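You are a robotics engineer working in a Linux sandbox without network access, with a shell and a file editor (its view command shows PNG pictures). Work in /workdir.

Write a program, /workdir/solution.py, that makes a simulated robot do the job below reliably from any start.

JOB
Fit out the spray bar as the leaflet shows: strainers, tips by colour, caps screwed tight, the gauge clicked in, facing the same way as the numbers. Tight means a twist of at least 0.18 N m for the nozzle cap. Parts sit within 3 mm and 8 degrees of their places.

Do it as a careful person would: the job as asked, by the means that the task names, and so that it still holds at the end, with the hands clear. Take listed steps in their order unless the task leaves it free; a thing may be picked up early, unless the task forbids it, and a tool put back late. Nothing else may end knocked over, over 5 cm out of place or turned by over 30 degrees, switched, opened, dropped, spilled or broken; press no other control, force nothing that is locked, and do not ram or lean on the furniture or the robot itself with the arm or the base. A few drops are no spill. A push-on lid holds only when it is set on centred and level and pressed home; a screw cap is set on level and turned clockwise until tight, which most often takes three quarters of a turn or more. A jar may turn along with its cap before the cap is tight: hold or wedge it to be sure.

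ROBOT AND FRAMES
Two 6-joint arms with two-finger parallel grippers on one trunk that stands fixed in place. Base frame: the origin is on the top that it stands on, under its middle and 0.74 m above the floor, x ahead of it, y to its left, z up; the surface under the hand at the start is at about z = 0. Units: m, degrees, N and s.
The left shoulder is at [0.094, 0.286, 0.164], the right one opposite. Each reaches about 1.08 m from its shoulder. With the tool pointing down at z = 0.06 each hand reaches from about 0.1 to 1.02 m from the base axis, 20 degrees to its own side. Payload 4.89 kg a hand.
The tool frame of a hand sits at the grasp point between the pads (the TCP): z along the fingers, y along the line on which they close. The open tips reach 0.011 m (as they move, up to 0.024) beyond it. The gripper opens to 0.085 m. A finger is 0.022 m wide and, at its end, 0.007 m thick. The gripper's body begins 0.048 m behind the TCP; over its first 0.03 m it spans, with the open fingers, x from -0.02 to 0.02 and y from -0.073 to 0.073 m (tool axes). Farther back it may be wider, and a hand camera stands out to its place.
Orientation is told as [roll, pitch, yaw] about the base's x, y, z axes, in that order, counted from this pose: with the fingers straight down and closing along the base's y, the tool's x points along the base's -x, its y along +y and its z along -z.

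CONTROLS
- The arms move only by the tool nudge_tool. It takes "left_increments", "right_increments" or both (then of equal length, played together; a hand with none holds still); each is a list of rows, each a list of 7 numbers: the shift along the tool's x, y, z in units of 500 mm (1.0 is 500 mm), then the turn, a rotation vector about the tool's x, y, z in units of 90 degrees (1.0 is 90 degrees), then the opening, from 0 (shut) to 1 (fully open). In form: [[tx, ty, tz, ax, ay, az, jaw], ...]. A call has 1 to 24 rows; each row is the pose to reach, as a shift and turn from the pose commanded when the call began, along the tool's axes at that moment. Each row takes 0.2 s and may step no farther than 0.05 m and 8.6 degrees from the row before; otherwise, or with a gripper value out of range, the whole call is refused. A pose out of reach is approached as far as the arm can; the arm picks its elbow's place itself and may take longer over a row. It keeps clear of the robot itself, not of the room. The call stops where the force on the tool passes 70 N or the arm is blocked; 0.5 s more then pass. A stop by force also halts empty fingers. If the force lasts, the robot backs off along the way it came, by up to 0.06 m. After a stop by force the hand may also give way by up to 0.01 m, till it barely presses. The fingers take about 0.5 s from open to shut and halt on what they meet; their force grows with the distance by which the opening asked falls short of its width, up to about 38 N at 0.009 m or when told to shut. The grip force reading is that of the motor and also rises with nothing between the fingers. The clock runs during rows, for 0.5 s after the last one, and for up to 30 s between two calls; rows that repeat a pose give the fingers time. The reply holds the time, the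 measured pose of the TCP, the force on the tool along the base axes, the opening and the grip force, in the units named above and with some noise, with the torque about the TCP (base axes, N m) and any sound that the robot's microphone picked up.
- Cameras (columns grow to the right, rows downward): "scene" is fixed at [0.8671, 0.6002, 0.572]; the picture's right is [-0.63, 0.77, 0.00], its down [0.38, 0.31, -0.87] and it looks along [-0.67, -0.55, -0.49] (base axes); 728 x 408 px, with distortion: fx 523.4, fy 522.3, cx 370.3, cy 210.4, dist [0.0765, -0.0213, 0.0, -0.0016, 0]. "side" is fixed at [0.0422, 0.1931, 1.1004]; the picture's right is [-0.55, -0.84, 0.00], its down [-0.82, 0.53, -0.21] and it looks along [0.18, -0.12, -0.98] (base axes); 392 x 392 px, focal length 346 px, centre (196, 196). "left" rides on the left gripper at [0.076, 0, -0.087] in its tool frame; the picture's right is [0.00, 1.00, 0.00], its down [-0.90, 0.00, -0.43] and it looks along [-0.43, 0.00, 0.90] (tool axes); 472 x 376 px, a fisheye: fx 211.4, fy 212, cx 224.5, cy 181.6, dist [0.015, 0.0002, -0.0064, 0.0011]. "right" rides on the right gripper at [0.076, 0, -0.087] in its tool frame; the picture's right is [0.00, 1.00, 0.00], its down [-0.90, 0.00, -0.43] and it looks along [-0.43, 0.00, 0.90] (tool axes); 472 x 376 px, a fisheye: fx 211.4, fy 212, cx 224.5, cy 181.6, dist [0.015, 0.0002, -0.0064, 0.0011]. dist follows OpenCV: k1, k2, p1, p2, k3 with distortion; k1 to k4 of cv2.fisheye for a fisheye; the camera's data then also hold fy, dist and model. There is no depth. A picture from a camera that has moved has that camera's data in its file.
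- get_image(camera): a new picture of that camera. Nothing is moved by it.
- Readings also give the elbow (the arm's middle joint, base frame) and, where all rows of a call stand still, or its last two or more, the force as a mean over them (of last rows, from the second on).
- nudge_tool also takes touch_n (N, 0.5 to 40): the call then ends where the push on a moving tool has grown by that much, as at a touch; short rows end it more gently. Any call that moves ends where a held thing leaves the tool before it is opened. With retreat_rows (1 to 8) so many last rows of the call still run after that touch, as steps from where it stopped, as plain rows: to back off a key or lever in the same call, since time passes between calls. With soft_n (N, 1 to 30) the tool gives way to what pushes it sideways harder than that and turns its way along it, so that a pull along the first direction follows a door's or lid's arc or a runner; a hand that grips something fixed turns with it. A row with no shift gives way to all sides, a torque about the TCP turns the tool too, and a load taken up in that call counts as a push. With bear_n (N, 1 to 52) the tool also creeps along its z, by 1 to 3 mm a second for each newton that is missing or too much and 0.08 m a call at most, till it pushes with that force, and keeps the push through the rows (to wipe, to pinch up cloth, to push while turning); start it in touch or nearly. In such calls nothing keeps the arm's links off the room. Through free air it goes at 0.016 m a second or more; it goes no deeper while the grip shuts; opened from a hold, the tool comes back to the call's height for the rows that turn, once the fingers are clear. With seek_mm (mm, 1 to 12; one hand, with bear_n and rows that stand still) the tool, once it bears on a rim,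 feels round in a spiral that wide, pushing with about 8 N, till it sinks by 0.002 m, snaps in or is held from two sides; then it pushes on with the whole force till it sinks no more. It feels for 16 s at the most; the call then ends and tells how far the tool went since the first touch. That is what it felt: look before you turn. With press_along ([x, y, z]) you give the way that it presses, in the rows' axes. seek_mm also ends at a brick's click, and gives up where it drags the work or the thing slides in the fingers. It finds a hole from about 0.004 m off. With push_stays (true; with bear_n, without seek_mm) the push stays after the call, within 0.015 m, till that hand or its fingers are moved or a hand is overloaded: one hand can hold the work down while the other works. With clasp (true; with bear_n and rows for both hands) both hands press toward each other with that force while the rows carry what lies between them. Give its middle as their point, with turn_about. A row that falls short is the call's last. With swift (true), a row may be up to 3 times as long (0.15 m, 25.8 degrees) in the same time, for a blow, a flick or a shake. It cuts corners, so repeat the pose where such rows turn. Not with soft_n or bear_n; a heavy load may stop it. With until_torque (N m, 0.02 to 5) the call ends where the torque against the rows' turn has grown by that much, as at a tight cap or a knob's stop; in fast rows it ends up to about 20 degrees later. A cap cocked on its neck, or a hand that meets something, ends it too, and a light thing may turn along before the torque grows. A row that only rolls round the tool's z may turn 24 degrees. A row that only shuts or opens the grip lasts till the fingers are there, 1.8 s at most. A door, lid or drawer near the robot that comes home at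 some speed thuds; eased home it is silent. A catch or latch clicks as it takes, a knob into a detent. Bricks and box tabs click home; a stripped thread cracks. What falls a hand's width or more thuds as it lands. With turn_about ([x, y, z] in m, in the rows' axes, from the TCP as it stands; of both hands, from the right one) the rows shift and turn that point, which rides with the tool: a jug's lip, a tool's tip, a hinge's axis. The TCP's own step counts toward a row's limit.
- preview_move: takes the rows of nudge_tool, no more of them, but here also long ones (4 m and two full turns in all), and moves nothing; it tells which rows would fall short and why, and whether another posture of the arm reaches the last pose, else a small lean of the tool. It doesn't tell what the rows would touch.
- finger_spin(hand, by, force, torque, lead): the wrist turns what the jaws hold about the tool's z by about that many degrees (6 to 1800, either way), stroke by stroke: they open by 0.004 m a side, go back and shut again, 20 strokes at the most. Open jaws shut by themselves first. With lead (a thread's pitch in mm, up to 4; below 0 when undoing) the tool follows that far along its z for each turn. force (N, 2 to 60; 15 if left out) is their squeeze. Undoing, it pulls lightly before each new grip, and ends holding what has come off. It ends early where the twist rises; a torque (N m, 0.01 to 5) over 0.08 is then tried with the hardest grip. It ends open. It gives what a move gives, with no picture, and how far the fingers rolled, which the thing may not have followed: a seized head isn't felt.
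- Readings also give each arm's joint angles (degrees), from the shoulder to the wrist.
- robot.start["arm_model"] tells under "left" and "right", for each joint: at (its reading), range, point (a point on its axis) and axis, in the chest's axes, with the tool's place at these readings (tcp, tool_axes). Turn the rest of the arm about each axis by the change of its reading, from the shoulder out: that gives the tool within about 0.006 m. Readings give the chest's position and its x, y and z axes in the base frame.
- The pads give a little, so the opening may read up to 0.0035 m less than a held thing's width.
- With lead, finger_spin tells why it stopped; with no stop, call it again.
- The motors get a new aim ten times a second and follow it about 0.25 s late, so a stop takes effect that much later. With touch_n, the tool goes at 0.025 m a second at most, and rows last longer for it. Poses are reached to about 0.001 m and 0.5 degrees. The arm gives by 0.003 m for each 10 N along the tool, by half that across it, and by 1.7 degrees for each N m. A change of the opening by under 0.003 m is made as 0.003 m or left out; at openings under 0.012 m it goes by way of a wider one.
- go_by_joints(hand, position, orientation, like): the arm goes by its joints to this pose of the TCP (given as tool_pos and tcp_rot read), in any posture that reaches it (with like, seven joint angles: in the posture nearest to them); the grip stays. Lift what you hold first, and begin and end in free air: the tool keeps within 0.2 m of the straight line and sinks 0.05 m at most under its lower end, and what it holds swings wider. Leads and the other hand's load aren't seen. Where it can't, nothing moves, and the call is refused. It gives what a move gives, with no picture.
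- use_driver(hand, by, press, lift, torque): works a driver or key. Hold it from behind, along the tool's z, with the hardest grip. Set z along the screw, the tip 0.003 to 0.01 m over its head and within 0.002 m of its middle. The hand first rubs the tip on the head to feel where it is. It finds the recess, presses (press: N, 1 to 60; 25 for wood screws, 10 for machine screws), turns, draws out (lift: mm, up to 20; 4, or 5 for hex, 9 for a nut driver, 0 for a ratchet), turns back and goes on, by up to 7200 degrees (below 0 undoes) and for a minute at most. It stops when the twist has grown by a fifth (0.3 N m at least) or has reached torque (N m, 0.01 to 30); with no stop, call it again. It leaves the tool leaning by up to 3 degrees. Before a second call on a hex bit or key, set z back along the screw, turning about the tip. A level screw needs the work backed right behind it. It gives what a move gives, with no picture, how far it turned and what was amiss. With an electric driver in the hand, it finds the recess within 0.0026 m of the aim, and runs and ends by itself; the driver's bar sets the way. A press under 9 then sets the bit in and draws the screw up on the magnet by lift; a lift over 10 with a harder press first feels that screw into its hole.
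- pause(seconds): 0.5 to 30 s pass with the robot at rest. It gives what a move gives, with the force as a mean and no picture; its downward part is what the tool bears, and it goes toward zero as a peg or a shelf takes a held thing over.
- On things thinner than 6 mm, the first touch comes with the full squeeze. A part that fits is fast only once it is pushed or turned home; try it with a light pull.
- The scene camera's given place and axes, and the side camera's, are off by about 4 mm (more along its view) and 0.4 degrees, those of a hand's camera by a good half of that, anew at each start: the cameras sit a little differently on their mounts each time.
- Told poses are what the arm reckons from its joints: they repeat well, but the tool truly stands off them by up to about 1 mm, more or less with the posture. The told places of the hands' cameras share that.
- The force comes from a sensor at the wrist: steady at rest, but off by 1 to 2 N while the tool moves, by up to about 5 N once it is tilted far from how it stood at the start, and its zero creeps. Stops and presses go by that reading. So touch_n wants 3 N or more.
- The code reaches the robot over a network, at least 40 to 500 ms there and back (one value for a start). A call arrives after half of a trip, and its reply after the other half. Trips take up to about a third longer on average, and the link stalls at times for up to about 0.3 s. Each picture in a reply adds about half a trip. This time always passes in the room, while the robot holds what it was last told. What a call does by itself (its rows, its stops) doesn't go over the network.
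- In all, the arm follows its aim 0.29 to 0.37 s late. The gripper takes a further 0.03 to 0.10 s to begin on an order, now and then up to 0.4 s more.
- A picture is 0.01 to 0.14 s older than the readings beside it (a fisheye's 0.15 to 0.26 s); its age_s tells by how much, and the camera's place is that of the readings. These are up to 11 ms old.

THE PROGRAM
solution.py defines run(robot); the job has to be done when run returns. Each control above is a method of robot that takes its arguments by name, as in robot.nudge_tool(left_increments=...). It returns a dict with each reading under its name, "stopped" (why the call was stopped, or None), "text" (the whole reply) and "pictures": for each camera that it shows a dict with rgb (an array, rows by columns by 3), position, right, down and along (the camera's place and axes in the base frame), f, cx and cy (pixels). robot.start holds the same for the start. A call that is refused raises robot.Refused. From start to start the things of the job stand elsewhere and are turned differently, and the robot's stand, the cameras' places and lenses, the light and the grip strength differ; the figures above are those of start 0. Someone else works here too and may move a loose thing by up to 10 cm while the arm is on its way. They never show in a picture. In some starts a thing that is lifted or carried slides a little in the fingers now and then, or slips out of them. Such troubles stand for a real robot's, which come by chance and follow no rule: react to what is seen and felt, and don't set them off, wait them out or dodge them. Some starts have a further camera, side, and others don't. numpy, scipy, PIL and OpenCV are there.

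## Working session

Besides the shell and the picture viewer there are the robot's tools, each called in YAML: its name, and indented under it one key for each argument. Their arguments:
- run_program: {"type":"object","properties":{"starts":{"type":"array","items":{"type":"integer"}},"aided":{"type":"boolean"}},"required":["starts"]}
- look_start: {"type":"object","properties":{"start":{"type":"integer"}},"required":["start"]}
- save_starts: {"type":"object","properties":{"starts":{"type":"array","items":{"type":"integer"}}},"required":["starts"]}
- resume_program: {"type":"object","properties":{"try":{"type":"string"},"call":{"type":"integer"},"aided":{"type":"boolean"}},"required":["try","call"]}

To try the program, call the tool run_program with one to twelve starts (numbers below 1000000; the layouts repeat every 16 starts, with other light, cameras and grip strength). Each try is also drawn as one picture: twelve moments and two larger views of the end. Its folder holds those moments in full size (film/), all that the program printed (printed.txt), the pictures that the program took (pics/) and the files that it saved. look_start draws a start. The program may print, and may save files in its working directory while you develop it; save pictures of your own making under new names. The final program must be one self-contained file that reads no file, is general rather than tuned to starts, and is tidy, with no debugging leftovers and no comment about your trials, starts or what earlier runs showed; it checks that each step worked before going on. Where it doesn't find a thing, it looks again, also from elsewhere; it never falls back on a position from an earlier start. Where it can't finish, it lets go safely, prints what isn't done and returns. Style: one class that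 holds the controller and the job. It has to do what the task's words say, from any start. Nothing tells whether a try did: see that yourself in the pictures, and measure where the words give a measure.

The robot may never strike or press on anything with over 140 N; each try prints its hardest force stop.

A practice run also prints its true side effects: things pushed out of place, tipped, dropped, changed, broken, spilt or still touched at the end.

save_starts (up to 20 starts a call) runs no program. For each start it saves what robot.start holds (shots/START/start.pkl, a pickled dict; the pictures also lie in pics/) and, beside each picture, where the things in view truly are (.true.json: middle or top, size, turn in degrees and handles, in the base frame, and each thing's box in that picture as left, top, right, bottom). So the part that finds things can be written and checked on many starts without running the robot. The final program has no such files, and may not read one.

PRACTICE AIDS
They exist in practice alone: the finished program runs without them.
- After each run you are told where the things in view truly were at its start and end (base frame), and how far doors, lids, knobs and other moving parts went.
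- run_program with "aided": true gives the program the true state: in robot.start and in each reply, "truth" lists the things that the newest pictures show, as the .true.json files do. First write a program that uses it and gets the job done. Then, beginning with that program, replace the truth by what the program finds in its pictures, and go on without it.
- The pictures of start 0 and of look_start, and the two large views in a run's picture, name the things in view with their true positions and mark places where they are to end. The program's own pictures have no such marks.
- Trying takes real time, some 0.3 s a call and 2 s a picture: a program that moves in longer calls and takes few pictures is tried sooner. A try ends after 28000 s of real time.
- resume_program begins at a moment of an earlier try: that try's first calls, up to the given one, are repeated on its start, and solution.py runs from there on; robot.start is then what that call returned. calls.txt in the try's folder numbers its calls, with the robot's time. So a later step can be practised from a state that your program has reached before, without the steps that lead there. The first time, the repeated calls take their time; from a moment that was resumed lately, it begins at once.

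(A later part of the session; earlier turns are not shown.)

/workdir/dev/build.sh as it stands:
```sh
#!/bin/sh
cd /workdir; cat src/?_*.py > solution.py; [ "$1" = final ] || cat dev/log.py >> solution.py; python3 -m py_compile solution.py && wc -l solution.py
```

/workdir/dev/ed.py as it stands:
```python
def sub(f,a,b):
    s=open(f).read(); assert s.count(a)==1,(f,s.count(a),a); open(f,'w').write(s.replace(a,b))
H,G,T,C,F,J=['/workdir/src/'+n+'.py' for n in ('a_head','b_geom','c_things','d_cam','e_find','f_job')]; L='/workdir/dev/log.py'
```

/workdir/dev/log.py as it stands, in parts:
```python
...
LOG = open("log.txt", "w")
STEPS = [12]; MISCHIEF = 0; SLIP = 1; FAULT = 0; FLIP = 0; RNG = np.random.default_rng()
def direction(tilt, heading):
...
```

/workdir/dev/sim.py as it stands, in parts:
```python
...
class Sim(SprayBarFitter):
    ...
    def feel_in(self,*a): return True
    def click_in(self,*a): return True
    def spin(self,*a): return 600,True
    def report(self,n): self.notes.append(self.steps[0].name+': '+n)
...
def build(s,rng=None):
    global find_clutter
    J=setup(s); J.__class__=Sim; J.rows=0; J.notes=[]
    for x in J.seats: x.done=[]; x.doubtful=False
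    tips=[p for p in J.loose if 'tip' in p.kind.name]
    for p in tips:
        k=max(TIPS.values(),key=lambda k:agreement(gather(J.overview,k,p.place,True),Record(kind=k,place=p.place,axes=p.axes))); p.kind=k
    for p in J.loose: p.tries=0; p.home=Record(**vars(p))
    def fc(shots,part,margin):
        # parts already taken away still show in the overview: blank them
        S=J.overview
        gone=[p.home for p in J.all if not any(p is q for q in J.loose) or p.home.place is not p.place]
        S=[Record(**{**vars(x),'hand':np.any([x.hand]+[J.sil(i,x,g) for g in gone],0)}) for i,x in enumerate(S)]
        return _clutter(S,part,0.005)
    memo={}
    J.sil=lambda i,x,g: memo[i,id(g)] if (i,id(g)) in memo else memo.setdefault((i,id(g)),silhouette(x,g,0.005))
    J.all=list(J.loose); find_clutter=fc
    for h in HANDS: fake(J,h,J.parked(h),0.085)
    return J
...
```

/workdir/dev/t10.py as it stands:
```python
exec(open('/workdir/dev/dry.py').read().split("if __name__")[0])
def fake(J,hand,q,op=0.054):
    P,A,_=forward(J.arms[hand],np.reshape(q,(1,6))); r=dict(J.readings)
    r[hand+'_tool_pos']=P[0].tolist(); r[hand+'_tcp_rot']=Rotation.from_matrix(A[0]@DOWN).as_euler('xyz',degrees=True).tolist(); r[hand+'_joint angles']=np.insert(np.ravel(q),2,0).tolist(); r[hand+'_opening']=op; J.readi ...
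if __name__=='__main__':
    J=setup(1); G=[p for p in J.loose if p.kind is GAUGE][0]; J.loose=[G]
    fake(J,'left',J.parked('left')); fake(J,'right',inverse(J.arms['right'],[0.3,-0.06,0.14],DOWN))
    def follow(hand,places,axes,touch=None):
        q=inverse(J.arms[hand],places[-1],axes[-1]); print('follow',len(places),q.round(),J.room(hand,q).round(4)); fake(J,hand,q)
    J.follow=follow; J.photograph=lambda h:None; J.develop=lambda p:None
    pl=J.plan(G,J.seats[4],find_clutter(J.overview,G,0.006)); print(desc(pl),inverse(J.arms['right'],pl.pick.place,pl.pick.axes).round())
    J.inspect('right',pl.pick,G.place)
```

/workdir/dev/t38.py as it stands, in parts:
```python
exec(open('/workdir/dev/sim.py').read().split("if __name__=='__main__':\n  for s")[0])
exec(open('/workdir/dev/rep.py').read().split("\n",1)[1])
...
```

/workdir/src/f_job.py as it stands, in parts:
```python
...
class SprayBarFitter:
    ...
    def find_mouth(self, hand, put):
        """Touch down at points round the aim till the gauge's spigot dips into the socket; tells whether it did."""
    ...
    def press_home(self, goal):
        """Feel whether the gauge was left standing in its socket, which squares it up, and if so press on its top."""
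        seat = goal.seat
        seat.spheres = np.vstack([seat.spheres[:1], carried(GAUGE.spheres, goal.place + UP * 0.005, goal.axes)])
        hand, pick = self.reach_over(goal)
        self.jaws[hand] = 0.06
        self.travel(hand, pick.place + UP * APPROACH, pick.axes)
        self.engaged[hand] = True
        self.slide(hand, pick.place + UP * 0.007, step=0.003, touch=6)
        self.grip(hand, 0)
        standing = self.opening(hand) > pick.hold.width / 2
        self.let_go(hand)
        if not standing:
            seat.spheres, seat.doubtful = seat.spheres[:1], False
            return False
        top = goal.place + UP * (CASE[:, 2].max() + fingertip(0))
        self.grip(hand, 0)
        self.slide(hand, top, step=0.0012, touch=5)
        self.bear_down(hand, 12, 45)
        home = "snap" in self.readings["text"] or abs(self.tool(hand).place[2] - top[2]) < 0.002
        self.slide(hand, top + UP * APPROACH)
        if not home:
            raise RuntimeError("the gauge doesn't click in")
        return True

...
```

run_program:
  starts: [96,98,99,101,103,65,73,107,76,74]
  aided: true

```text
start 96: the program ran to its end; ended at 134 s after 48 calls; force stops 0; side effects: none; picture: runs/026_start96/film.png
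truly, at the start (base frame, m): nozzle strainer middle [0.185, 0.381, 0.012], turned -31.0 degrees; spray tip middle [0.345, 0.271, 0.018], turned -90.0 degrees; nozzle strainer middle [0.396, 0.356, 0.012], turned 11.0 degrees; spray tip middle [0.321, 0.422, 0.009], turned 70.0 degrees; nozzle strainer middle [0.156, 0.131, 0.012], turned 176.0 degrees; spray tip middle [0.42, 0.239, 0.012], turned 71.0 degrees; nozzle strainer middle [0.182, 0.234, 0.012], turned 30.0 degrees; spray tip middle [0.495, 0.237, 0.012], turned 176.0 degrees; nozzle cap middle [0.182, -0.168, 0.01], turned 21.0 degrees; nozzle cap middle [0.199, -0.384, 0.018], turned -96.0 degrees; nozzle cap middle [0.277, -0.344, 0.018], turned -85.0 degrees; nozzle cap middle [0.259, -0.403, 0.018], turned -74.0 degrees; pressure gauge middle [0.449, -0.082, 0.011], turned 140.0 degrees; leaflet middle [0.641, 0.008, 0.133], turned -89.0 degrees; black tip block middle [0.345, 0.295, 0.006], turned -90.0 degrees; white strainer block middle [0.255, 0.295, 0.007], turned -90.0 degrees
truly, at the end (base frame, m): nozzle strainer middle [0.185, 0.381, 0.012], turned -31.0 degrees; spray tip middle [0.345, 0.271, 0.018], turned -90.0 degrees; nozzle strainer middle [0.396, 0.356, 0.012], turned 11.0 degrees; spray tip middle [0.321, 0.422, 0.009], turned 70.0 degrees; nozzle strainer middle [0.156, 0.131, 0.012], turned 176.0 degrees; spray tip middle [0.42, 0.239, 0.012], turned 71.0 degrees; nozzle strainer middle [0.182, 0.234, 0.012], turned 30.0 degrees; spray tip middle [0.495, 0.237, 0.012], turned 176.0 degrees; nozzle cap middle [0.182, -0.168, 0.01], turned 21.0 degrees; nozzle cap middle [0.199, -0.384, 0.018], turned -96.0 degrees; nozzle cap middle [0.277, -0.344, 0.018], turned -85.0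 degrees; nozzle cap middle [0.259, -0.403, 0.018], turned -74.0 degrees; pressure gauge middle [0.3, -0.172, 0.095], turned -91.0 degrees; blue gauge block middle [0.425, -0.32, 0.011], turned -90.0 degrees; black tip block middle [0.345, 0.295, 0.006], turned -90.0 degrees; white kitting board middle [0.238, -0.364, 0.006], turned -107.0 degrees
left 0 setbacks 1

start 98: the program ran to its end; ended at 228 s after 81 calls; force stops 0; side effects: none; picture: runs/026_start98/film.png
truly, at the start (base frame, m): nozzle strainer middle [0.097, 0.239, 0.017], turned -56.0 degrees; spray tip middle [0.381, 0.15, 0.012], turned -75.0 degrees; nozzle strainer middle [0.123, 0.199, 0.017], turned -56.0 degrees; spray tip middle [0.227, 0.328, 0.012], turned -75.0 degrees; nozzle strainer middle [0.15, 0.159, 0.017], turned -56.0 degrees; spray tip middle [0.275, 0.095, 0.012], turned -76.0 degrees; nozzle strainer middle [0.2, 0.066, 0.008], turned -168.0 degrees; spray tip middle [0.356, 0.266, 0.012], turned 128.0 degrees; nozzle cap middle [0.363, -0.261, 0.01], turned -19.0 degrees; nozzle cap middle [0.171, -0.37, 0.018], turned 167.0 degrees; nozzle cap middle [0.239, -0.348, 0.018], turned -72.0 degrees; nozzle cap middle [0.478, -0.417, 0.01], turned 72.0 degrees; pressure gauge middle [0.434, -0.273, 0.011], turned 16.0 degrees; leaflet middle [0.596, -0.154, 0.133], turned -91.0 degrees; black tip block middle [0.295, 0.245, 0.006], turned -90.0 degrees; blue gauge block middle [0.375, -0.37, 0.011], turned -90.0 degrees
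truly, at the end (base frame, m): nozzle strainer middle [0.097, 0.239, 0.017], turned -56.0 degrees; spray tip middle [0.381, 0.15, 0.012], turned -75.0 degrees; nozzle strainer middle [0.123, 0.199, 0.017], turned -56.0 degrees; spray tip middle [0.227, 0.328, 0.012], turned -75.0 degrees; nozzle strainer middle [0.15, 0.159, 0.017], turned -56.0 degrees; spray tip middle [0.275, 0.095, 0.012], turned -76.0 degrees; nozzle strainer middle [0.2, 0.066, 0.008], turned -168.0 degrees; spray tip middle [0.356, 0.266, 0.012], turned 128.0 degrees; nozzle cap middle [0.363, -0.261, 0.01], turned -19.0 degrees; nozzle cap middle [0.171, -0.37, 0.018], turned 167.0 degrees; nozzle cap middle [0.239, -0.348, 0.018], turned -72.0 degrees; nozzle cap middle [0.478, -0.417, 0.01], turned 72.0 degrees; pressure gauge middle [0.251, -0.222, 0.095], turned -90.0 degrees; blue gauge block middle [0.375, -0.37, 0.011], turned -90.0 degrees; white kitting board middle [0.206, -0.377, 0.006], turned -94.0 degrees; black tip block middle [0.295, 0.245, 0.006], turned -90.0 degrees
left 0 setbacks 2

start 99: the program ran to its end; ended at 134 s after 47 calls; force stops 0; side effects: none; picture: runs/026_start99/film.png
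truly, at the start (base frame, m): nozzle strainer middle [0.18, 0.359, 0.012], turned -4.0 degrees; spray tip middle [0.439, 0.236, 0.018], turned -91.0 degrees; nozzle strainer middle [0.276, 0.296, 0.017], turned -94.0 degrees; spray tip middle [0.475, 0.333, 0.011], turned 67.0 degrees; nozzle strainer middle [0.272, 0.248, 0.017], turned -94.0 degrees; spray tip middle [0.357, 0.178, 0.012], turned 11.0 degrees; nozzle strainer middle [0.113, 0.147, 0.012], turned 3.0 degrees; spray tip middle [0.356, 0.247, 0.012], turned 23.0 degrees; nozzle cap middle [0.262, -0.199, 0.01], turned 21.0 degrees; nozzle cap middle [0.05, -0.26, 0.01], turned 106.0 degrees; nozzle cap middle [0.326, -0.345, 0.018], turned 85.0 degrees; nozzle cap middle [0.189, -0.461, 0.01], turned 129.0 degrees; pressure gauge middle [0.433, -0.374, 0.035], turned 92.0 degrees; leaflet middle [0.596, -0.026, 0.133], turned -86.0 degrees; black tip block middle [0.439, 0.26, 0.006], turned -91.0 degrees; white strainer block middle [0.274, 0.272, 0.007], turned -94.0 degrees
truly, at the end (base frame, m): nozzle strainer middle [0.18, 0.359, 0.012], turned -4.0 degrees; spray tip middle [0.439, 0.236, 0.018], turned -91.0 degrees; nozzle strainer middle [0.276, 0.296, 0.017], turned -94.0 degrees; spray tip middle [0.475, 0.333, 0.011], turned 67.0 degrees; nozzle strainer middle [0.272, 0.248, 0.017], turned -94.0 degrees; spray tip middle [0.357, 0.178, 0.012], turned 11.0 degrees; nozzle strainer middle [0.113, 0.147, 0.012], turned 3.0 degrees; spray tip middle [0.356, 0.247, 0.012], turned 23.0 degrees; nozzle cap middle [0.262, -0.199, 0.01], turned 21.0 degrees; nozzle cap middle [0.05, -0.26, 0.01], turned 106.0 degrees; nozzle cap middle [0.326, -0.345, 0.018], turned 85.0 degrees; nozzle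 cap middle [0.189, -0.461, 0.01], turned 129.0 degrees; pressure gauge middle [0.3, -0.172, 0.095], turned -91.0 degrees; blue gauge block middle [0.425, -0.32, 0.011], turned -90.0 degrees; white kitting board middle [0.295, -0.32, 0.006], turned -90.0 degrees; black tip block middle [0.439, 0.26, 0.006], turned -91.0 degrees
left 0 setbacks 1

start 101: the program ran to its end; ended at 151 s after 58 calls; force stops 0; side effects: none; picture: runs/026_start101/film.png
truly, at the start (base frame, m): nozzle strainer middle [0.301, 0.429, 0.012], turned -154.0 degrees; spray tip middle [0.278, 0.175, 0.012], turned -33.0 degrees; nozzle strainer middle [0.276, 0.225, 0.012], turned 97.0 degrees; spray tip middle [0.532, 0.358, 0.012], turned -78.0 degrees; nozzle strainer middle [0.16, 0.247, 0.017], turned -68.0 degrees; spray tip middle [0.424, 0.225, 0.012], turned 74.0 degrees; nozzle strainer middle [0.177, 0.202, 0.017], turned -68.0 degrees; spray tip middle [0.542, 0.271, 0.012], turned -39.0 degrees; nozzle cap middle [0.201, -0.289, 0.018], turned -117.0 degrees; nozzle cap middle [0.181, -0.364, 0.018], turned 69.0 degrees; nozzle cap middle [0.288, -0.265, 0.01], turned 21.0 degrees; nozzle cap middle [0.414, -0.431, 0.01], turned -103.0 degrees; pressure gauge middle [0.557, -0.336, 0.011], turned 125.0 degrees; leaflet middle [0.583, 0.014, 0.133], turned -83.0 degrees; blue gauge block middle [0.425, -0.32, 0.011], turned -90.0 degrees; black tip block middle [0.345, 0.295, 0.006], turned -90.0 degrees
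truly, at the end (base frame, m): nozzle strainer middle [0.301, 0.429, 0.012], turned -154.0 degrees; spray tip middle [0.278, 0.175, 0.012], turned -33.0 degrees; nozzle strainer middle [0.276, 0.225, 0.012], turned 97.0 degrees; spray tip middle [0.532, 0.358, 0.012], turned -78.0 degrees; nozzle strainer middle [0.16, 0.247, 0.017], turned -68.0 degrees; spray tip middle [0.424, 0.225, 0.012], turned 74.0 degrees; nozzle strainer middle [0.177, 0.202, 0.017], turned -68.0 degrees; spray tip middle [0.542, 0.271, 0.012], turned -39.0 degrees; nozzle cap middle [0.201, -0.289, 0.018], turned -117.0 degrees; nozzle cap middle [0.181, -0.364, 0.018], turned 69.0 degrees; nozzle cap middle [0.288, -0.265, 0.01], turned 21.0 degrees; nozzle cap middle [0.414, -0.431, 0.01], turned -103.0 degrees; pressure gauge middle [0.3, -0.173, 0.095], turned -90.0 degrees; blue gauge block middle [0.425, -0.32, 0.011], turned -90.0 degrees; black tip block middle [0.345, 0.295, 0.006], turned -90.0 degrees; white kitting board middle [0.215, -0.331, 0.006], turned -117.0 degrees
left 0 setbacks 2

start 103: the program ran to its end; ended at 168 s after 65 calls; force stops 0; side effects: none; picture: runs/026_start103/film.png
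truly, at the start (base frame, m): nozzle strainer middle [0.182, 0.319, 0.012], turned -113.0 degrees; spray tip middle [0.168, 0.044, 0.012], turned 176.0 degrees; nozzle strainer middle [0.14, 0.109, 0.012], turned 156.0 degrees; spray tip middle [0.243, 0.331, 0.012], turned 119.0 degrees; nozzle strainer middle [0.154, 0.198, 0.012], turned -85.0 degrees; spray tip middle [0.32, 0.106, 0.009], turned -91.0 degrees; nozzle strainer middle [0.129, 0.021, 0.012], turned -5.0 degrees; spray tip middle [0.417, 0.207, 0.009], turned 88.0 degrees; nozzle cap middle [0.075, -0.263, 0.01], turned -57.0 degrees; nozzle cap middle [0.273, -0.439, 0.018], turned -75.0 degrees; nozzle cap middle [0.336, -0.413, 0.018], turned -65.0 degrees; nozzle cap middle [0.362, -0.548, 0.01], turned 155.0 degrees; pressure gauge middle [0.539, -0.324, 0.011], turned -90.0 degrees; leaflet middle [0.582, -0.063, 0.133], turned -83.0 degrees; blue gauge block middle [0.425, -0.42, 0.011], turned -90.0 degrees; black tip block middle [0.359, 0.201, 0.006], turned -84.0 degrees
truly, at the end (base frame, m): nozzle strainer middle [0.182, 0.319, 0.012], turned -113.0 degrees; spray tip middle [0.168, 0.044, 0.012], turned 176.0 degrees; nozzle strainer middle [0.14, 0.109, 0.012], turned 156.0 degrees; spray tip middle [0.243, 0.331, 0.012], turned 119.0 degrees; nozzle strainer middle [0.154, 0.198, 0.012], turned -85.0 degrees; spray tip middle [0.32, 0.106, 0.009], turned -91.0 degrees; nozzle strainer middle [0.129, 0.021, 0.012], turned -5.0 degrees; spray tip middle [0.417, 0.207, 0.009], turned 88.0 degrees; nozzle cap middle [0.075, -0.263, 0.01], turned -57.0 degrees; nozzle cap middle [0.273, -0.439, 0.018], turned -75.0 degrees; nozzle cap middle [0.336, -0.413, 0.018], turned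 -65.0 degrees; nozzle cap middle [0.362, -0.548, 0.01], turned 155.0 degrees; pressure gauge middle [0.3, -0.272, 0.095], turned -91.0 degrees; blue gauge block middle [0.425, -0.42, 0.011], turned -90.0 degrees; white kitting board middle [0.301, -0.406, 0.006], turned -86.0 degrees
left 0 setbacks 1

start 65: the program ran to its end; ended at 294 s after 123 calls; force stops 0; side effects: none; picture: runs/026_start65/film.png
truly, at the start (base frame, m): nozzle strainer middle [0.27, 0.512, 0.012], turned 139.0 degrees; spray tip middle [0.422, 0.351, 0.012], turned -45.0 degrees; nozzle strainer middle [0.106, 0.229, 0.012], turned -84.0 degrees; spray tip middle [0.349, 0.537, 0.012], turned 14.0 degrees; nozzle strainer middle [0.255, 0.321, 0.017], turned -90.0 degrees; spray tip middle [0.345, 0.273, 0.018], turned -90.0 degrees; nozzle strainer middle [0.191, 0.201, 0.012], turned -171.0 degrees; spray tip middle [0.398, 0.276, 0.012], turned 114.0 degrees; nozzle cap middle [0.216, -0.163, 0.018], turned 6.0 degrees; nozzle cap middle [0.191, -0.369, 0.01], turned -118.0 degrees; nozzle cap middle [0.282, -0.177, 0.018], turned -95.0 degrees; nozzle cap middle [0.259, -0.372, 0.01], turned 94.0 degrees; pressure gauge middle [0.488, -0.341, 0.011], turned 169.0 degrees; leaflet middle [0.539, 0.056, 0.133], turned -89.0 degrees; black tip block middle [0.345, 0.345, 0.006], turned -90.0 degrees; white strainer block middle [0.255, 0.345, 0.007], turned -90.0 degrees
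truly, at the end (base frame, m): nozzle strainer middle [0.27, 0.512, 0.012], turned 139.0 degrees; spray tip middle [0.422, 0.351, 0.012], turned -45.0 degrees; nozzle strainer middle [0.106, 0.229, 0.012], turned -84.0 degrees; spray tip middle [0.349, 0.537, 0.012], turned 14.0 degrees; nozzle strainer middle [0.255, 0.321, 0.017], turned -90.0 degrees; spray tip middle [0.345, 0.273, 0.018], turned -90.0 degrees; nozzle strainer middle [0.191, 0.201, 0.012], turned -171.0 degrees; spray tip middle [0.398, 0.276, 0.012], turned 114.0 degrees; nozzle cap middle [0.216, -0.163, 0.018], turned 6.0 degrees; nozzle cap middle [0.191, -0.369, 0.01], turned -118.0 degrees; nozzle cap middle [0.282, -0.177, 0.018], turned -95.0 degrees; nozzle cap middle [0.259, -0.372, 0.01], turned 94.0 degrees; pressure gauge middle [0.3, -0.123, 0.095], turned -90.0 degrees; black tip block middle [0.345, 0.345, 0.006], turned -90.0 degrees; blue gauge block middle [0.425, -0.27, 0.011], turned -90.0 degrees; white strainer block middle [0.255, 0.345, 0.007], turned -90.0 degrees
left 0 setbacks 2

start 73: the program ran to its end; ended at 216 s after 81 calls; force stops 0; side effects: none; picture: runs/026_start73/film.png
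truly, at the start (base frame, m): nozzle strainer middle [0.35, 0.4, 0.012], turned -155.0 degrees; spray tip middle [0.308, 0.202, 0.018], turned -96.0 degrees; nozzle strainer middle [0.054, 0.295, 0.012], turned 42.0 degrees; spray tip middle [0.349, 0.47, 0.012], turned -100.0 degrees; nozzle strainer middle [0.064, 0.227, 0.012], turned 104.0 degrees; spray tip middle [0.303, 0.154, 0.018], turned -96.0 degrees; nozzle strainer middle [0.223, 0.176, 0.012], turned -21.0 degrees; spray tip middle [0.288, 0.45, 0.012], turned 163.0 degrees; nozzle cap middle [0.01, -0.224, 0.01], turned 122.0 degrees; nozzle cap middle [0.301, -0.482, 0.01], turned 26.0 degrees; nozzle cap middle [0.276, -0.289, 0.018], turned -68.0 degrees; nozzle cap middle [0.367, -0.398, 0.01], turned -115.0 degrees; pressure gauge middle [0.327, -0.211, 0.011], turned 29.0 degrees; leaflet middle [0.522, 0.065, 0.133], turned -79.0 degrees; black tip block middle [0.311, 0.226, 0.006], turned -96.0 degrees; blue gauge block middle [0.375, -0.32, 0.011], turned -90.0 degrees
truly, at the end (base frame, m): nozzle strainer middle [0.35, 0.4, 0.012], turned -155.0 degrees; spray tip middle [0.308, 0.202, 0.018], turned -96.0 degrees; nozzle strainer middle [0.054, 0.295, 0.012], turned 42.0 degrees; spray tip middle [0.349, 0.47, 0.012], turned -100.0 degrees; nozzle strainer middle [0.064, 0.227, 0.012], turned 104.0 degrees; spray tip middle [0.303, 0.154, 0.018], turned -96.0 degrees; nozzle strainer middle [0.223, 0.176, 0.012], turned -21.0 degrees; spray tip middle [0.288, 0.45, 0.012], turned 163.0 degrees; nozzle cap middle [0.01, -0.224, 0.01], turned 122.0 degrees; nozzle cap middle [0.301, -0.482, 0.01], turned 26.0 degrees; nozzle cap middle [0.276, -0.289, 0.018], turned -68.0 degrees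; nozzle cap middle [0.367, -0.398, 0.01], turned -115.0 degrees; pressure gauge middle [0.25, -0.173, 0.095], turned -90.0 degrees; blue gauge block middle [0.374, -0.321, 0.011], turned -91.0 degrees; white kitting board middle [0.245, -0.32, 0.006], turned -90.0 degrees
left 0 setbacks 2

start 107: the program ran to its end; ended at 129 s after 48 calls; force stops 0; side effects: none; picture: runs/026_start107/film.png
truly, at the start (base frame, m): nozzle strainer middle [0.405, 0.411, 0.012], turned -143.0 degrees; spray tip middle [0.41, 0.232, 0.009], turned 91.0 degrees; nozzle strainer middle [0.167, 0.153, 0.017], turned -97.0 degrees; spray tip middle [0.442, 0.333, 0.012], turned 145.0 degrees; nozzle strainer middle [0.215, 0.111, 0.008], turned 100.0 degrees; spray tip middle [0.371, 0.111, 0.012], turned 136.0 degrees; nozzle strainer middle [0.252, 0.17, 0.012], turned -61.0 degrees; spray tip middle [0.492, 0.267, 0.012], turned -34.0 degrees; nozzle cap middle [0.22, -0.332, 0.018], turned 8.0 degrees; nozzle cap middle [0.332, -0.501, 0.01], turned -129.0 degrees; nozzle cap middle [0.403, -0.268, 0.01], turned 50.0 degrees; nozzle cap middle [0.269, -0.384, 0.018], turned -71.0 degrees; pressure gauge middle [0.548, -0.31, 0.011], turned -39.0 degrees; leaflet middle [0.532, -0.006, 0.133], turned -88.0 degrees; blue gauge block middle [0.425, -0.37, 0.011], turned -90.0 degrees; black tip block middle [0.36, 0.267, 0.006], turned -93.0 degrees
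truly, at the end (base frame, m): nozzle strainer middle [0.405, 0.411, 0.012], turned -143.0 degrees; spray tip middle [0.41, 0.232, 0.009], turned 91.0 degrees; nozzle strainer middle [0.167, 0.153, 0.017], turned -97.0 degrees; spray tip middle [0.442, 0.333, 0.012], turned 145.0 degrees; nozzle strainer middle [0.215, 0.111, 0.008], turned 100.0 degrees; spray tip middle [0.371, 0.111, 0.012], turned 136.0 degrees; nozzle strainer middle [0.252, 0.17, 0.012], turned -61.0 degrees; spray tip middle [0.492, 0.267, 0.012], turned -34.0 degrees; nozzle cap middle [0.22, -0.332, 0.018], turned 8.0 degrees; nozzle cap middle [0.332, -0.501, 0.01], turned -129.0 degrees; nozzle cap middle [0.403, -0.268, 0.01], turned 50.0 degrees; nozzle cap middle [0.269, -0.384, 0.018], turned -71.0 degrees; pressure gauge middle [0.3, -0.222, 0.095], turned -90.0 degrees; blue gauge block middle [0.425, -0.37, 0.011], turned -90.0 degrees; white kitting board middle [0.246, -0.346, 0.006], turned -104.0 degrees; black tip block middle [0.36, 0.267, 0.006], turned -93.0 degrees
left 0 setbacks 1

start 76: the program ran to its end; ended at 132 s after 52 calls; force stops 0; side effects: none; picture: runs/026_start76/film.png
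truly, at the start (base frame, m): nozzle strainer middle [0.357, 0.436, 0.012], turned 116.0 degrees; spray tip middle [0.453, 0.16, 0.018], turned -98.0 degrees; nozzle strainer middle [0.209, 0.33, 0.012], turned -91.0 degrees; spray tip middle [0.383, 0.388, 0.012], turned 83.0 degrees; nozzle strainer middle [0.199, 0.272, 0.012], turned 17.0 degrees; spray tip middle [0.333, 0.21, 0.012], turned -76.0 degrees; nozzle strainer middle [0.255, 0.223, 0.017], turned -90.0 degrees; spray tip middle [0.358, 0.326, 0.012], turned 158.0 degrees; nozzle cap middle [0.207, -0.24, 0.018], turned -39.0 degrees; nozzle cap middle [0.148, -0.305, 0.018], turned -93.0 degrees; nozzle cap middle [0.407, -0.165, 0.01], turned -108.0 degrees; nozzle cap middle [0.208, -0.32, 0.018], turned -71.0 degrees; pressure gauge middle [0.434, -0.459, 0.011], turned -15.0 degrees; leaflet middle [0.625, -0.057, 0.133], turned -93.0 degrees; blue gauge block middle [0.425, -0.32, 0.011], turned -90.0 degrees; black tip block middle [0.456, 0.183, 0.006], turned -98.0 degrees
truly, at the end (base frame, m): nozzle strainer middle [0.357, 0.436, 0.012], turned 116.0 degrees; spray tip middle [0.453, 0.16, 0.018], turned -98.0 degrees; nozzle strainer middle [0.209, 0.33, 0.012], turned -91.0 degrees; spray tip middle [0.383, 0.388, 0.012], turned 83.0 degrees; nozzle strainer middle [0.199, 0.272, 0.012], turned 17.0 degrees; spray tip middle [0.333, 0.21, 0.012], turned -76.0 degrees; nozzle strainer middle [0.255, 0.223, 0.017], turned -90.0 degrees; spray tip middle [0.358, 0.326, 0.012], turned 158.0 degrees; nozzle cap middle [0.207, -0.24, 0.018], turned -39.0 degrees; nozzle cap middle [0.148, -0.305, 0.018], turned -93.0 degrees; nozzle cap middle [0.407, -0.165, 0.01], turned -108.0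 degrees; nozzle cap middle [0.208, -0.32, 0.018], turned -71.0 degrees; pressure gauge middle [0.3, -0.173, 0.095], turned -89.0 degrees; blue gauge block middle [0.425, -0.32, 0.011], turned -90.0 degrees; white strainer block middle [0.255, 0.295, 0.007], turned -90.0 degrees
left 0 setbacks 1

start 74: the program ran to its end; ended at 122 s after 47 calls; force stops 0; side effects: none; picture: runs/026_start74/film.png
truly, at the start (base frame, m): nozzle strainer middle [0.237, 0.4, 0.012], turned 81.0 degrees; spray tip middle [0.44, 0.253, 0.012], turned -30.0 degrees; nozzle strainer middle [0.259, 0.306, 0.012], turned -111.0 degrees; spray tip middle [0.294, 0.397, 0.012], turned 79.0 degrees; nozzle strainer middle [0.144, 0.204, 0.017], turned -83.0 degrees; spray tip middle [0.392, 0.134, 0.012], turned 82.0 degrees; nozzle strainer middle [0.239, 0.164, 0.012], turned -84.0 degrees; spray tip middle [0.41, 0.315, 0.012], turned -130.0 degrees; nozzle cap middle [0.102, -0.195, 0.01], turned -18.0 degrees; nozzle cap middle [0.167, -0.344, 0.01], turned -54.0 degrees; nozzle cap middle [0.328, -0.262, 0.01], turned 85.0 degrees; nozzle cap middle [0.334, -0.381, 0.018], turned -58.0 degrees; pressure gauge middle [0.406, -0.193, 0.011], turned 42.0 degrees; leaflet middle [0.612, 0.04, 0.133], turned -92.0 degrees; blue gauge block middle [0.425, -0.32, 0.011], turned -90.0 degrees; black tip block middle [0.345, 0.295, 0.006], turned -90.0 degrees
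truly, at the end (base frame, m): nozzle strainer middle [0.237, 0.4, 0.012], turned 81.0 degrees; spray tip middle [0.44, 0.253, 0.012], turned -30.0 degrees; nozzle strainer middle [0.259, 0.306, 0.012], turned -111.0 degrees; spray tip middle [0.294, 0.397, 0.012], turned 79.0 degrees; nozzle strainer middle [0.144, 0.204, 0.017], turned -83.0 degrees; spray tip middle [0.392, 0.134, 0.012], turned 82.0 degrees; nozzle strainer middle [0.239, 0.164, 0.012], turned -84.0 degrees; spray tip middle [0.41, 0.315, 0.012], turned -130.0 degrees; nozzle cap middle [0.102, -0.195, 0.01], turned -18.0 degrees; nozzle cap middle [0.167, -0.344, 0.01], turned -54.0 degrees; nozzle cap middle [0.328, -0.262, 0.01], turned 85.0 degrees; nozzle cap middle [0.334, -0.381, 0.018], turned -58.0 degrees; pressure gauge middle [0.301, -0.172, 0.095], turned -90.0 degrees; blue gauge block middle [0.425, -0.32, 0.011], turned -90.0 degrees; white kitting board middle [0.304, -0.349, 0.006], turned -91.0 degrees; black tip block middle [0.345, 0.295, 0.006], turned -90.0 degrees
left 0 setbacks 1
```

```bash
cd /workdir && for f in runs/026_start*/log.txt; do echo "== $f"; grep "lowered short\|mouth\|fast\|SETBACK\|SLIP\| GAUGE \[\|grip\|felt\|snap\|pressed" $f | grep -v LEAFLET | cut -c11-110 | tr '\n' ';' | sed 's/  */ /g'; echo; done
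```

```text
== runs/026_start101/log.txt
 lowered short 11.4 F [0.4, -0.1, -0.6]; mouth True touches 0 (0.2 -0.2 11.4); SLIP mode 0 (0.2 -0.2 11.4) [0.4, -0.1, -0.6] False; GAUGE [([0.3, -0.173, 0.105], -90.0, 1)];!! SETBACK slip for a test.; GAUGE [([0.3, -0.173, 0.105], -90.0, 1)]; grip 0 -> 0.0221 (0.1 0.6 34.2) [2.1, 0.0, 0.7]; grip 0.032100000000000004 -> 0.032 (0.2 0.6 34.1) [0.2, -0.1, -0.2]; grip 0 -> 0.0 (0.0 0.3 79.0) [0.4, 0.1, -0.6]; felt went (3.5 0.5 -5.1) z 158.7; GAUGE [([0.3, -0.174, 0.101], -90.0, 3)];!! SETBACK the gauge doesn't click in.; GAUGE [([0.3, -0.174, 0.101], -90.0, 3)]; grip 0 -> 0.0221 (0.5 0.5 34.2) [2.2, 0.3, 1.1]; grip 0.032100000000000004 -> 0.032 (0.1 0.4 33.3) [0.5, 0.4, -0.2]; grip 0 -> 0.0 (-0.1 -0.4 78.3) [0.2, 0.2, -0.6]; > heard: snap F [-5.1, 2.7, 45.1] op 0.0; felt went (2.0 1.9 -6.1) z 153.7; pressed True; GAUGE [([0.3, -0.173, 0.095], -90.0, 2)];
== runs/026_start103/log.txt
 lowered short 0.3 F [0.6, 0.8, 0.4]; lowered short 11.1 F [1.6, -1.1, 2.1]; mouth True touches 0 (0.4 -0.1 11.1); SLIP mode 3 (0.8 -0.2 5.2) [2.0, -0.6, 17.1] False; GAUGE [([0.3, -0.272, 0.1], -91.0, 0)];!! SETBACK slip for a test.; GAUGE [([0.3, -0.272, 0.1], -91.0, 0)]; grip 0 -> 0.022 (0.4 0.6 33.5) [0.3, 0.2, 0.1]; grip 0.032 -> 0.0319 (0.4 0.6 33.5) [0.2, 0.3, 0.0]; grip 0 -> 0.0 (0.1 0.3 78.4) [0.3, 0.0, -0.4]; > heard: snap F [-5.7, 0.9, 43.1] op 0.0; felt went (1.4 0.4 -5.0) z 153.7; pressed True; GAUGE [([0.3, -0.272, 0.095], -91.0, 1)];
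== runs/026_start107/log.txt
 lowered short 12.4 F [0.3, -2.0, 2.2]; mouth True touches 0 (-0.1 -0.7 12.4); SLIP mode 3 (0.1 -0.6 5.1) [0.7, 0.3, 1.9] False; GAUGE [([0.3, -0.222, 0.099], -91.0, 1)];!! SETBACK slip for a test.; GAUGE [([0.3, -0.222, 0.099], -91.0, 1)]; grip 0 -> 0.022 (0.1 -0.3 34.4) [0.6, -0.4, 1.2]; grip 0.032 -> 0.032 (0.1 -0.1 33.3) [0.1, -0.5, 1.0]; grip 0 -> 0.0 (0.0 -0.2 79.1) [-0.1, -0.6, 0.2]; > heard: snap F [-3.8, -3.7, 45.6] op 0.0; felt went (1.4 0.8 -4.9) z 153.7; pressed True; GAUGE [([0.3, -0.222, 0.095], -90.0, 1)];
== runs/026_start65/log.txt
 lowered short 11.3 F [0.7, 0.0, 1.3]; mouth True touches 0 (-0.2 0.1 11.3); SLIP mode 0 (-0.2 0.1 11.3) [0.7, 0.0, 1.3] False; GAUGE [([0.303, -0.118, 0.106], -90.0, 9)];!! SETBACK slip for a test.; GAUGE [([0.303, -0.118, 0.106], -90.0, 9)]; grip 0 -> 0.022 (-0.0 -0.3 33.8) [-0.4, 0.6, 1.0]; grip 0.032 -> 0.0318 (-0.1 -0.3 33.8) [0.0, 0.7, 1.0]; grip 0 -> 0.0 (-0.0 -0.8 78.9) [-0.2, 0.5, 0.1]; felt went (-0.5 -0.3 -56.1) z 97.2; GAUGE [([0.414, -0.11, 0.015], 46.0, 75)];!! SETBACK the gauge doesn't click in.; GAUGE [([0.414, -0.11, 0.015], 46.0, 75)]; grip 0 -> 0.0 (0.3 0.6 33.9) [0.4, 1.4, 1.0]; grip 0.01 -> 0.0101 (0.3 0.6 33.9) [0.2, 1.3, 0.8]; pressed False; GAUGE [([0.414, -0.11, 0.015], 46.0, 75)]; lowered short 14.1 F [1.3, -0.4, -0.6]; mouth True touches 16 (0.6 -4.6 12.9); > heard: snap F [0.2, 3.5, 28.2] op 0.0385; felt went (0.6 0.7 -13.6) z 122.1; fast True (1.2 0.1 -0.7);
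== runs/026_start73/log.txt
 lowered short 10.5 F [-1.6, -1.7, -2.3]; mouth True touches 0 (-0.4 -0.5 10.5); SLIP mode 1 (-0.2 -0.2 5.8) [-4.3, -0.3, 6.8] False;!! SETBACK the gauge doesn't go in.; lowered short 0.2 F [-1.1, -0.1, -2.3]; GAUGE [([0.42, -0.22, 0.011], 90.0, 90)]; grip 0 -> 0.0 (-0.3 -0.4 33.8) [-0.3, -0.3, 0.6]; grip 0.01 -> 0.01 (-0.3 -0.4 33.8) [-0.5, -0.5, 0.6]; pressed False; GAUGE [([0.42, -0.22, 0.011], 90.0, 90)]; lowered short 12.5 F [-2.5, -3.7, -4.1]; mouth True touches 0 (-0.4 -0.2 12.5); SLIP mode 4 (-0.4 -0.7 3.8) [-2.1, -2.9, -2.4] False; GAUGE [([0.25, -0.173, 0.1], -115.0, 1)];!! SETBACK slip for a test.; GAUGE [([0.25, -0.173, 0.1], -115.0, 1)]; grip 0 -> 0.022 (0.0 0.7 34.8) [-2.8, 1.1, 2.2]; grip 0.032 -> 0.032 (0.8 0.1 33.9) [-0.5, -0.4, 0.5]; grip 0 -> 0.0 (0.9 -0.2 78.9) [-0.8, 0.2, -0.1]; > heard: snap F [-5.8, 3.3, 45.9] op 0.0; felt went (1.0 1.6 -5.7) z 153.9; pressed True; GAUGE [([0.25, -0.173, 0.095], -90.0, 2)];
== runs/026_start74/log.txt
 lowered short 12.4 F [-0.4, -1.7, -0.3]; mouth True touches 0 (-0.7 -0.7 12.4); SLIP mode 2 (-0.0 -0.5 5.3) [-0.4, -3.8, 1.8] False; GAUGE [([0.3, -0.172, 0.1], -90.0, 1)];!! SETBACK slip for a test.; GAUGE [([0.3, -0.172, 0.1], -90.0, 1)]; grip 0 -> 0.022 (-0.0 0.2 34.5) [-1.4, -0.3, 1.1]; grip 0.032 -> 0.0319 (0.4 0.0 33.4) [0.0, 0.0, 0.4]; grip 0 -> 0.0 (-0.2 -0.3 78.8) [0.1, -0.1, -0.4]; > heard: snap F [-4.7, -1.3, 45.4] op 0.0; felt went (1.1 1.0 -4.6) z 154.0; pressed True; GAUGE [([0.301, -0.172, 0.095], -90.0, 1)];
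== runs/026_start76/log.txt
 lowered short 10.3 F [-0.6, -1.5, 0.2]; mouth True touches 0 (-0.4 -0.1 10.3); SLIP mode 4 (-0.2 0.3 7.1) [-1.0, -1.8, 5.7] False; GAUGE [([0.3, -0.172, 0.101], -65.0, 1)];!! SETBACK slip for a test.; GAUGE [([0.3, -0.172, 0.101], -65.0, 1)]; grip 0 -> 0.0219 (-0.5 0.6 34.2) [-0.6, 0.0, 2.7]; grip 0.0319 -> 0.0321 (-0.4 0.6 33.5) [0.0, -0.2, 0.1]; grip 0 -> 0.0 (-0.8 0.5 79.0) [-0.2, -0.2, -0.4]; > heard: snap F [-4.0, 3.5, 44.7] op 0.0; felt went (1.5 1.4 -6.0) z 153.5; pressed True; GAUGE [([0.3, -0.173, 0.095], -89.0, 3)];
== runs/026_start96/log.txt
 lowered short 10.8 F [0.8, -1.1, -0.2]; mouth True touches 0 (-0.7 0.2 10.8); SLIP mode 2 (-0.2 0.2 6.5) [-0.6, 1.0, 7.7] False; GAUGE [([0.3, -0.172, 0.101], -90.0, 1)];!! SETBACK slip for a test.; GAUGE [([0.3, -0.172, 0.101], -90.0, 1)]; grip 0 -> 0.022 (0.1 0.4 34.8) [-0.9, -0.7, 0.5]; grip 0.032 -> 0.0323 (0.0 0.6 33.7) [-0.2, -0.7, 0.2]; grip 0 -> 0.0 (0.2 0.5 79.1) [-0.1, -0.3, -0.9]; > heard: snap F [-3.9, 3.3, 45.4] op 0.0; felt went (0.5 -1.4 -6.0) z 153.7; pressed True; GAUGE [([0.3, -0.172, 0.095], -91.0, 0)];
== runs/026_start98/log.txt
 lowered short 11.0 F [-0.6, -0.1, -0.5]; mouth True touches 0 (0.0 -0.5 11.0); SLIP mode 1 (0.1 -0.3 6.0) [-1.8, -2.6, 8.4] False;!! SETBACK the gauge doesn't go in.; lowered short 1.1 F [0.5, -0.7, 0.1]; GAUGE [([0.38, -0.11, 0.011], -179.0, 90)]; grip 0 -> 0.0 (-0.6 -0.0 33.4) [0.2, -0.5, 0.4]; grip 0.01 -> 0.0101 (-0.5 -0.0 33.5) [0.0, -0.2, 0.4]; pressed False; GAUGE [([0.38, -0.11, 0.011], -179.0, 90)]; lowered short 10.2 F [-2.3, 1.6, -0.2]; mouth True touches 0 (-0.2 0.0 10.2); SLIP mode 3 (-0.0 -0.2 3.9) [-2.8, 2.6, 1.3] False; GAUGE [([0.25, -0.222, 0.099], -91.0, 1)];!! SETBACK slip for a test.; GAUGE [([0.25, -0.222, 0.099], -91.0, 1)];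 grip 0 -> 0.0221 (-0.1 -0.2 33.9) [-2.3, -0.7, 1.6]; grip 0.032100000000000004 -> 0.0319 (-0.1 -0.2 33.9) [0.1, -0.6, 0.6]; grip 0 -> 0.0 (-0.4 -0.2 78.4) [0.1, 0.3, -0.2]; > heard: snap F [-6.6, -2.6, 46.7] op 0.0; felt went (2.0 1.0 -4.2) z 153.9; pressed True; GAUGE [([0.251, -0.222, 0.095], -90.0, 1)];
== runs/026_start99/log.txt
 lowered short 10.1 F [-1.0, 0.2, 1.4]; mouth True touches 0 (0.6 -0.6 10.1); SLIP mode 2 (0.6 -0.5 6.3) [-1.6, -0.5, 8.4] False; GAUGE [([0.3, -0.172, 0.101], -83.0, 1)];!! SETBACK slip for a test.; GAUGE [([0.3, -0.172, 0.101], -83.0, 1)]; grip 0 -> 0.0221 (0.7 0.0 34.0) [-1.2, -0.1, 2.7]; grip 0.032100000000000004 -> 0.0319 (0.7 0.0 34.0) [-0.6, 0.1, 1.6]; grip 0 -> 0.0 (0.1 -0.1 78.3) [-0.3, 0.6, 0.6]; > heard: snap F [-5.5, -2.3, 44.5] op 0.0; felt went (1.2 0.7 -6.2) z 153.5; pressed True; GAUGE [([0.3, -0.172, 0.095], -91.0, 0)];
```

```bash
cd /workdir && python3 - <<'E'
exec(open('dev/ed.py').read())
sub(J,'self.bear_down(hand, 12, 45)','self.bear_down(hand, 12, 42)')
sub(L,'STEPS = [12]; MISCHIEF = 0; SLIP = 1;','STEPS = []; MISCHIEF = 0; SLIP = 0;')
sub('dev/sim.py','''    def click_in(self,*a): return True
''','''    def find_mouth(self,*a): return True
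    def click_in(self,hand,put):
        self.held[hand]=None; raise RuntimeError("test slip")
    def bear_down(self,*a,**k): self.readings={**self.readings,'text':'snap'}
    def press_home(self,goal): self.width=0.022; return super().press_home(goal)
''')
E
dev/build.sh; export OMP_NUM_THREADS=1; (python3 dev/sim.py 0 1 2 3 4 5 6 7 > /tmp/s0.txt 2>&1 &); python3 dev/sim.py 8 9 10 11 12 13 14 15 > /tmp/s1.txt 2>&1; sleep 15; cat /tmp/s0.txt /tmp/s1.txt | grep -v "c[0-9.]*(" | cut -c1-200
```

```text
1642 solution.py
Traceback (most recent call last):
  File "<string>", line 1469, in work
  File "<string>", line 1450, in attempt
  File "/workdir/dev/sim.py", line 30, in insert
    def insert(self,hand,goal,like): super().insert(hand,goal,like); goal.seat.has=goal.kind
                                     ~~~~~~~~~~~~~~^^^^^^^^^^^^^^^^
  File "<string>", line 1299, in insert
  File "/workdir/dev/sim.py", line 25, in click_in
    self.held[hand]=None; raise RuntimeError("test slip")
                          ^^^^^^^^^^^^^^^^^^^^^^^^^^^^^^^
RuntimeError: test slip

During handling of the above exception, another exception occurred:

Traceback (most recent call last):
  File "/workdir/dev/sim.py", line 61, in <module>
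    try: J.work()
         ~~~~~~^^
  File "<string>", line 1470, in work
AttributeError: 'types.SimpleNamespace' object has no attribute 'Refused'
Traceback (most recent call last):
  File "<string>", line 1469, in work
  File "<string>", line 1450, in attempt
  File "/workdir/dev/sim.py", line 30, in insert
    def insert(self,hand,goal,like): super().insert(hand,goal,like); goal.seat.has=goal.kind
                                     ~~~~~~~~~~~~~~^^^^^^^^^^^^^^^^
  File "<string>", line 1299, in insert
  File "/workdir/dev/sim.py", line 25, in click_in
    self.held[hand]=None; raise RuntimeError("test slip")
                          ^^^^^^^^^^^^^^^^^^^^^^^^^^^^^^^
RuntimeError: test slip

During handling of the above exception, another exception occurred:

Traceback (most recent call last):
  File "/workdir/dev/sim.py", line 61, in <module>
    try: J.work()
         ~~~~~~^^
  File "<string>", line 1470, in work
AttributeError: 'types.SimpleNamespace' object has no attribute 'Refused'
```

```bash
cd /workdir && python3 - <<'E'
exec(open('dev/ed.py').read())
sub('dev/sim.py',"J.rows=0; J.notes=[]","J.rows=0; J.notes=[]; J.robot.Refused=KeyError")
E
export OMP_NUM_THREADS=1; (python3 dev/sim.py 0 1 2 3 4 5 6 7 > /tmp/s0.txt 2>&1 &); python3 dev/sim.py 8 9 10 11 12 13 14 15 > /tmp/s1.txt 2>&1; sleep 15; cat /tmp/s0.txt /tmp/s1.txt | cut -c1-150 | grep -v "strainer\|tip\|cap\|base"
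```

```text
== 0 rows 2010 t 31
     gauge: Trying again: test slip.
== 1 rows 1851 t 30
     gauge [ 488 -341   11] r c6.9(2.0,3.2,1.6) lean-40 w40 tilt50>57
     gauge: Trying again: test slip.
== 2 rows 2397 t 43
== 3 rows 2007 t 29
     gauge: Trying again: test slip.
== 4 rows 1959 t 34
     gauge [ 474 -406   11] r c6.9(1.8,3.5,1.6) lean-40 w40 tilt50>57
     gauge: Trying again: test slip.
== 5 rows 1905 t 29
     gauge: Trying again: test slip.
== 6 rows 1812 t 27
     gauge [ 335 -318   11] r c6.9(2.3,3.5,1.1) lean-40 w40 tilt50>42
     gauge: Trying again: test slip.
== 8 rows 1920 t 27
     gauge: Trying again: test slip.
== 9 rows 1993 t 25
     gauge: Trying again: test slip.
== 10 rows 1921 t 25
     gauge: Trying again: test slip.
== 11 rows 2130 t 39
     gauge: Trying again: test slip.
== 12 rows 1758 t 27
     gauge: Trying again: test slip.
== 13 rows 1930 t 29
     gauge: Trying again: test slip.
== 14 rows 1834 t 29
     gauge: Trying again: test slip.
== 15 rows 1812 t 24
     gauge: Trying again: test slip.
```

```bash
cd /workdir && grep -A12 "== 2 " /tmp/s0.txt | cut -c1-170; tail -12 /tmp/s0.txt | cut -c1-170
```

```text
== 2 rows 2397 t 43
     strainer 4 [200  66   9] l c8.5(3.9,2.8,1.8) lean-50 w21 tilt30>50
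     green tip 3: Trying again: no grip reaches the green tip.
     green tip 3: Trying again: no grip reaches the green tip.
     green tip 3: Trying again: no grip reaches the green tip.
     green tip 3: Trying again: no grip reaches the green tip.
     green tip 3: Trying again: no grip reaches the green tip.
     green tip 3: Trying again: no grip reaches the green tip.
     green tip 3: Trying again: no grip reaches the green tip.
     green tip 3: Trying again: no grip reaches the green tip.
     green tip 3: Trying again: no grip reaches the green tip.
     green tip 3: Trying again: no grip reaches the green tip.
     green tip 3: Trying again: no grip reaches the green tip.
== 4 rows 1959 t 34
     strainer 1 [175 293   9] l c13.0(3.8,0.6,1.8) lean-110 w21 tilt33>30 STAGE [ 0.41 -0.07  0.01] t80
     base 39 at [ 474. -406.   11.]
     gauge [ 474 -406   11] r c6.9(1.8,3.5,1.6) lean-40 w40 tilt50>57
     gauge: Trying again: test slip.
== 5 rows 1905 t 29
     base 39 at [ 557. -336.   11.]
     gauge: Trying again: test slip.
== 6 rows 1812 t 27
     base 35 at [211. 419.  12.]
     gauge [ 335 -318   11] r c6.9(2.3,3.5,1.1) lean-40 w40 tilt50>42
     gauge: Trying again: test slip.
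```

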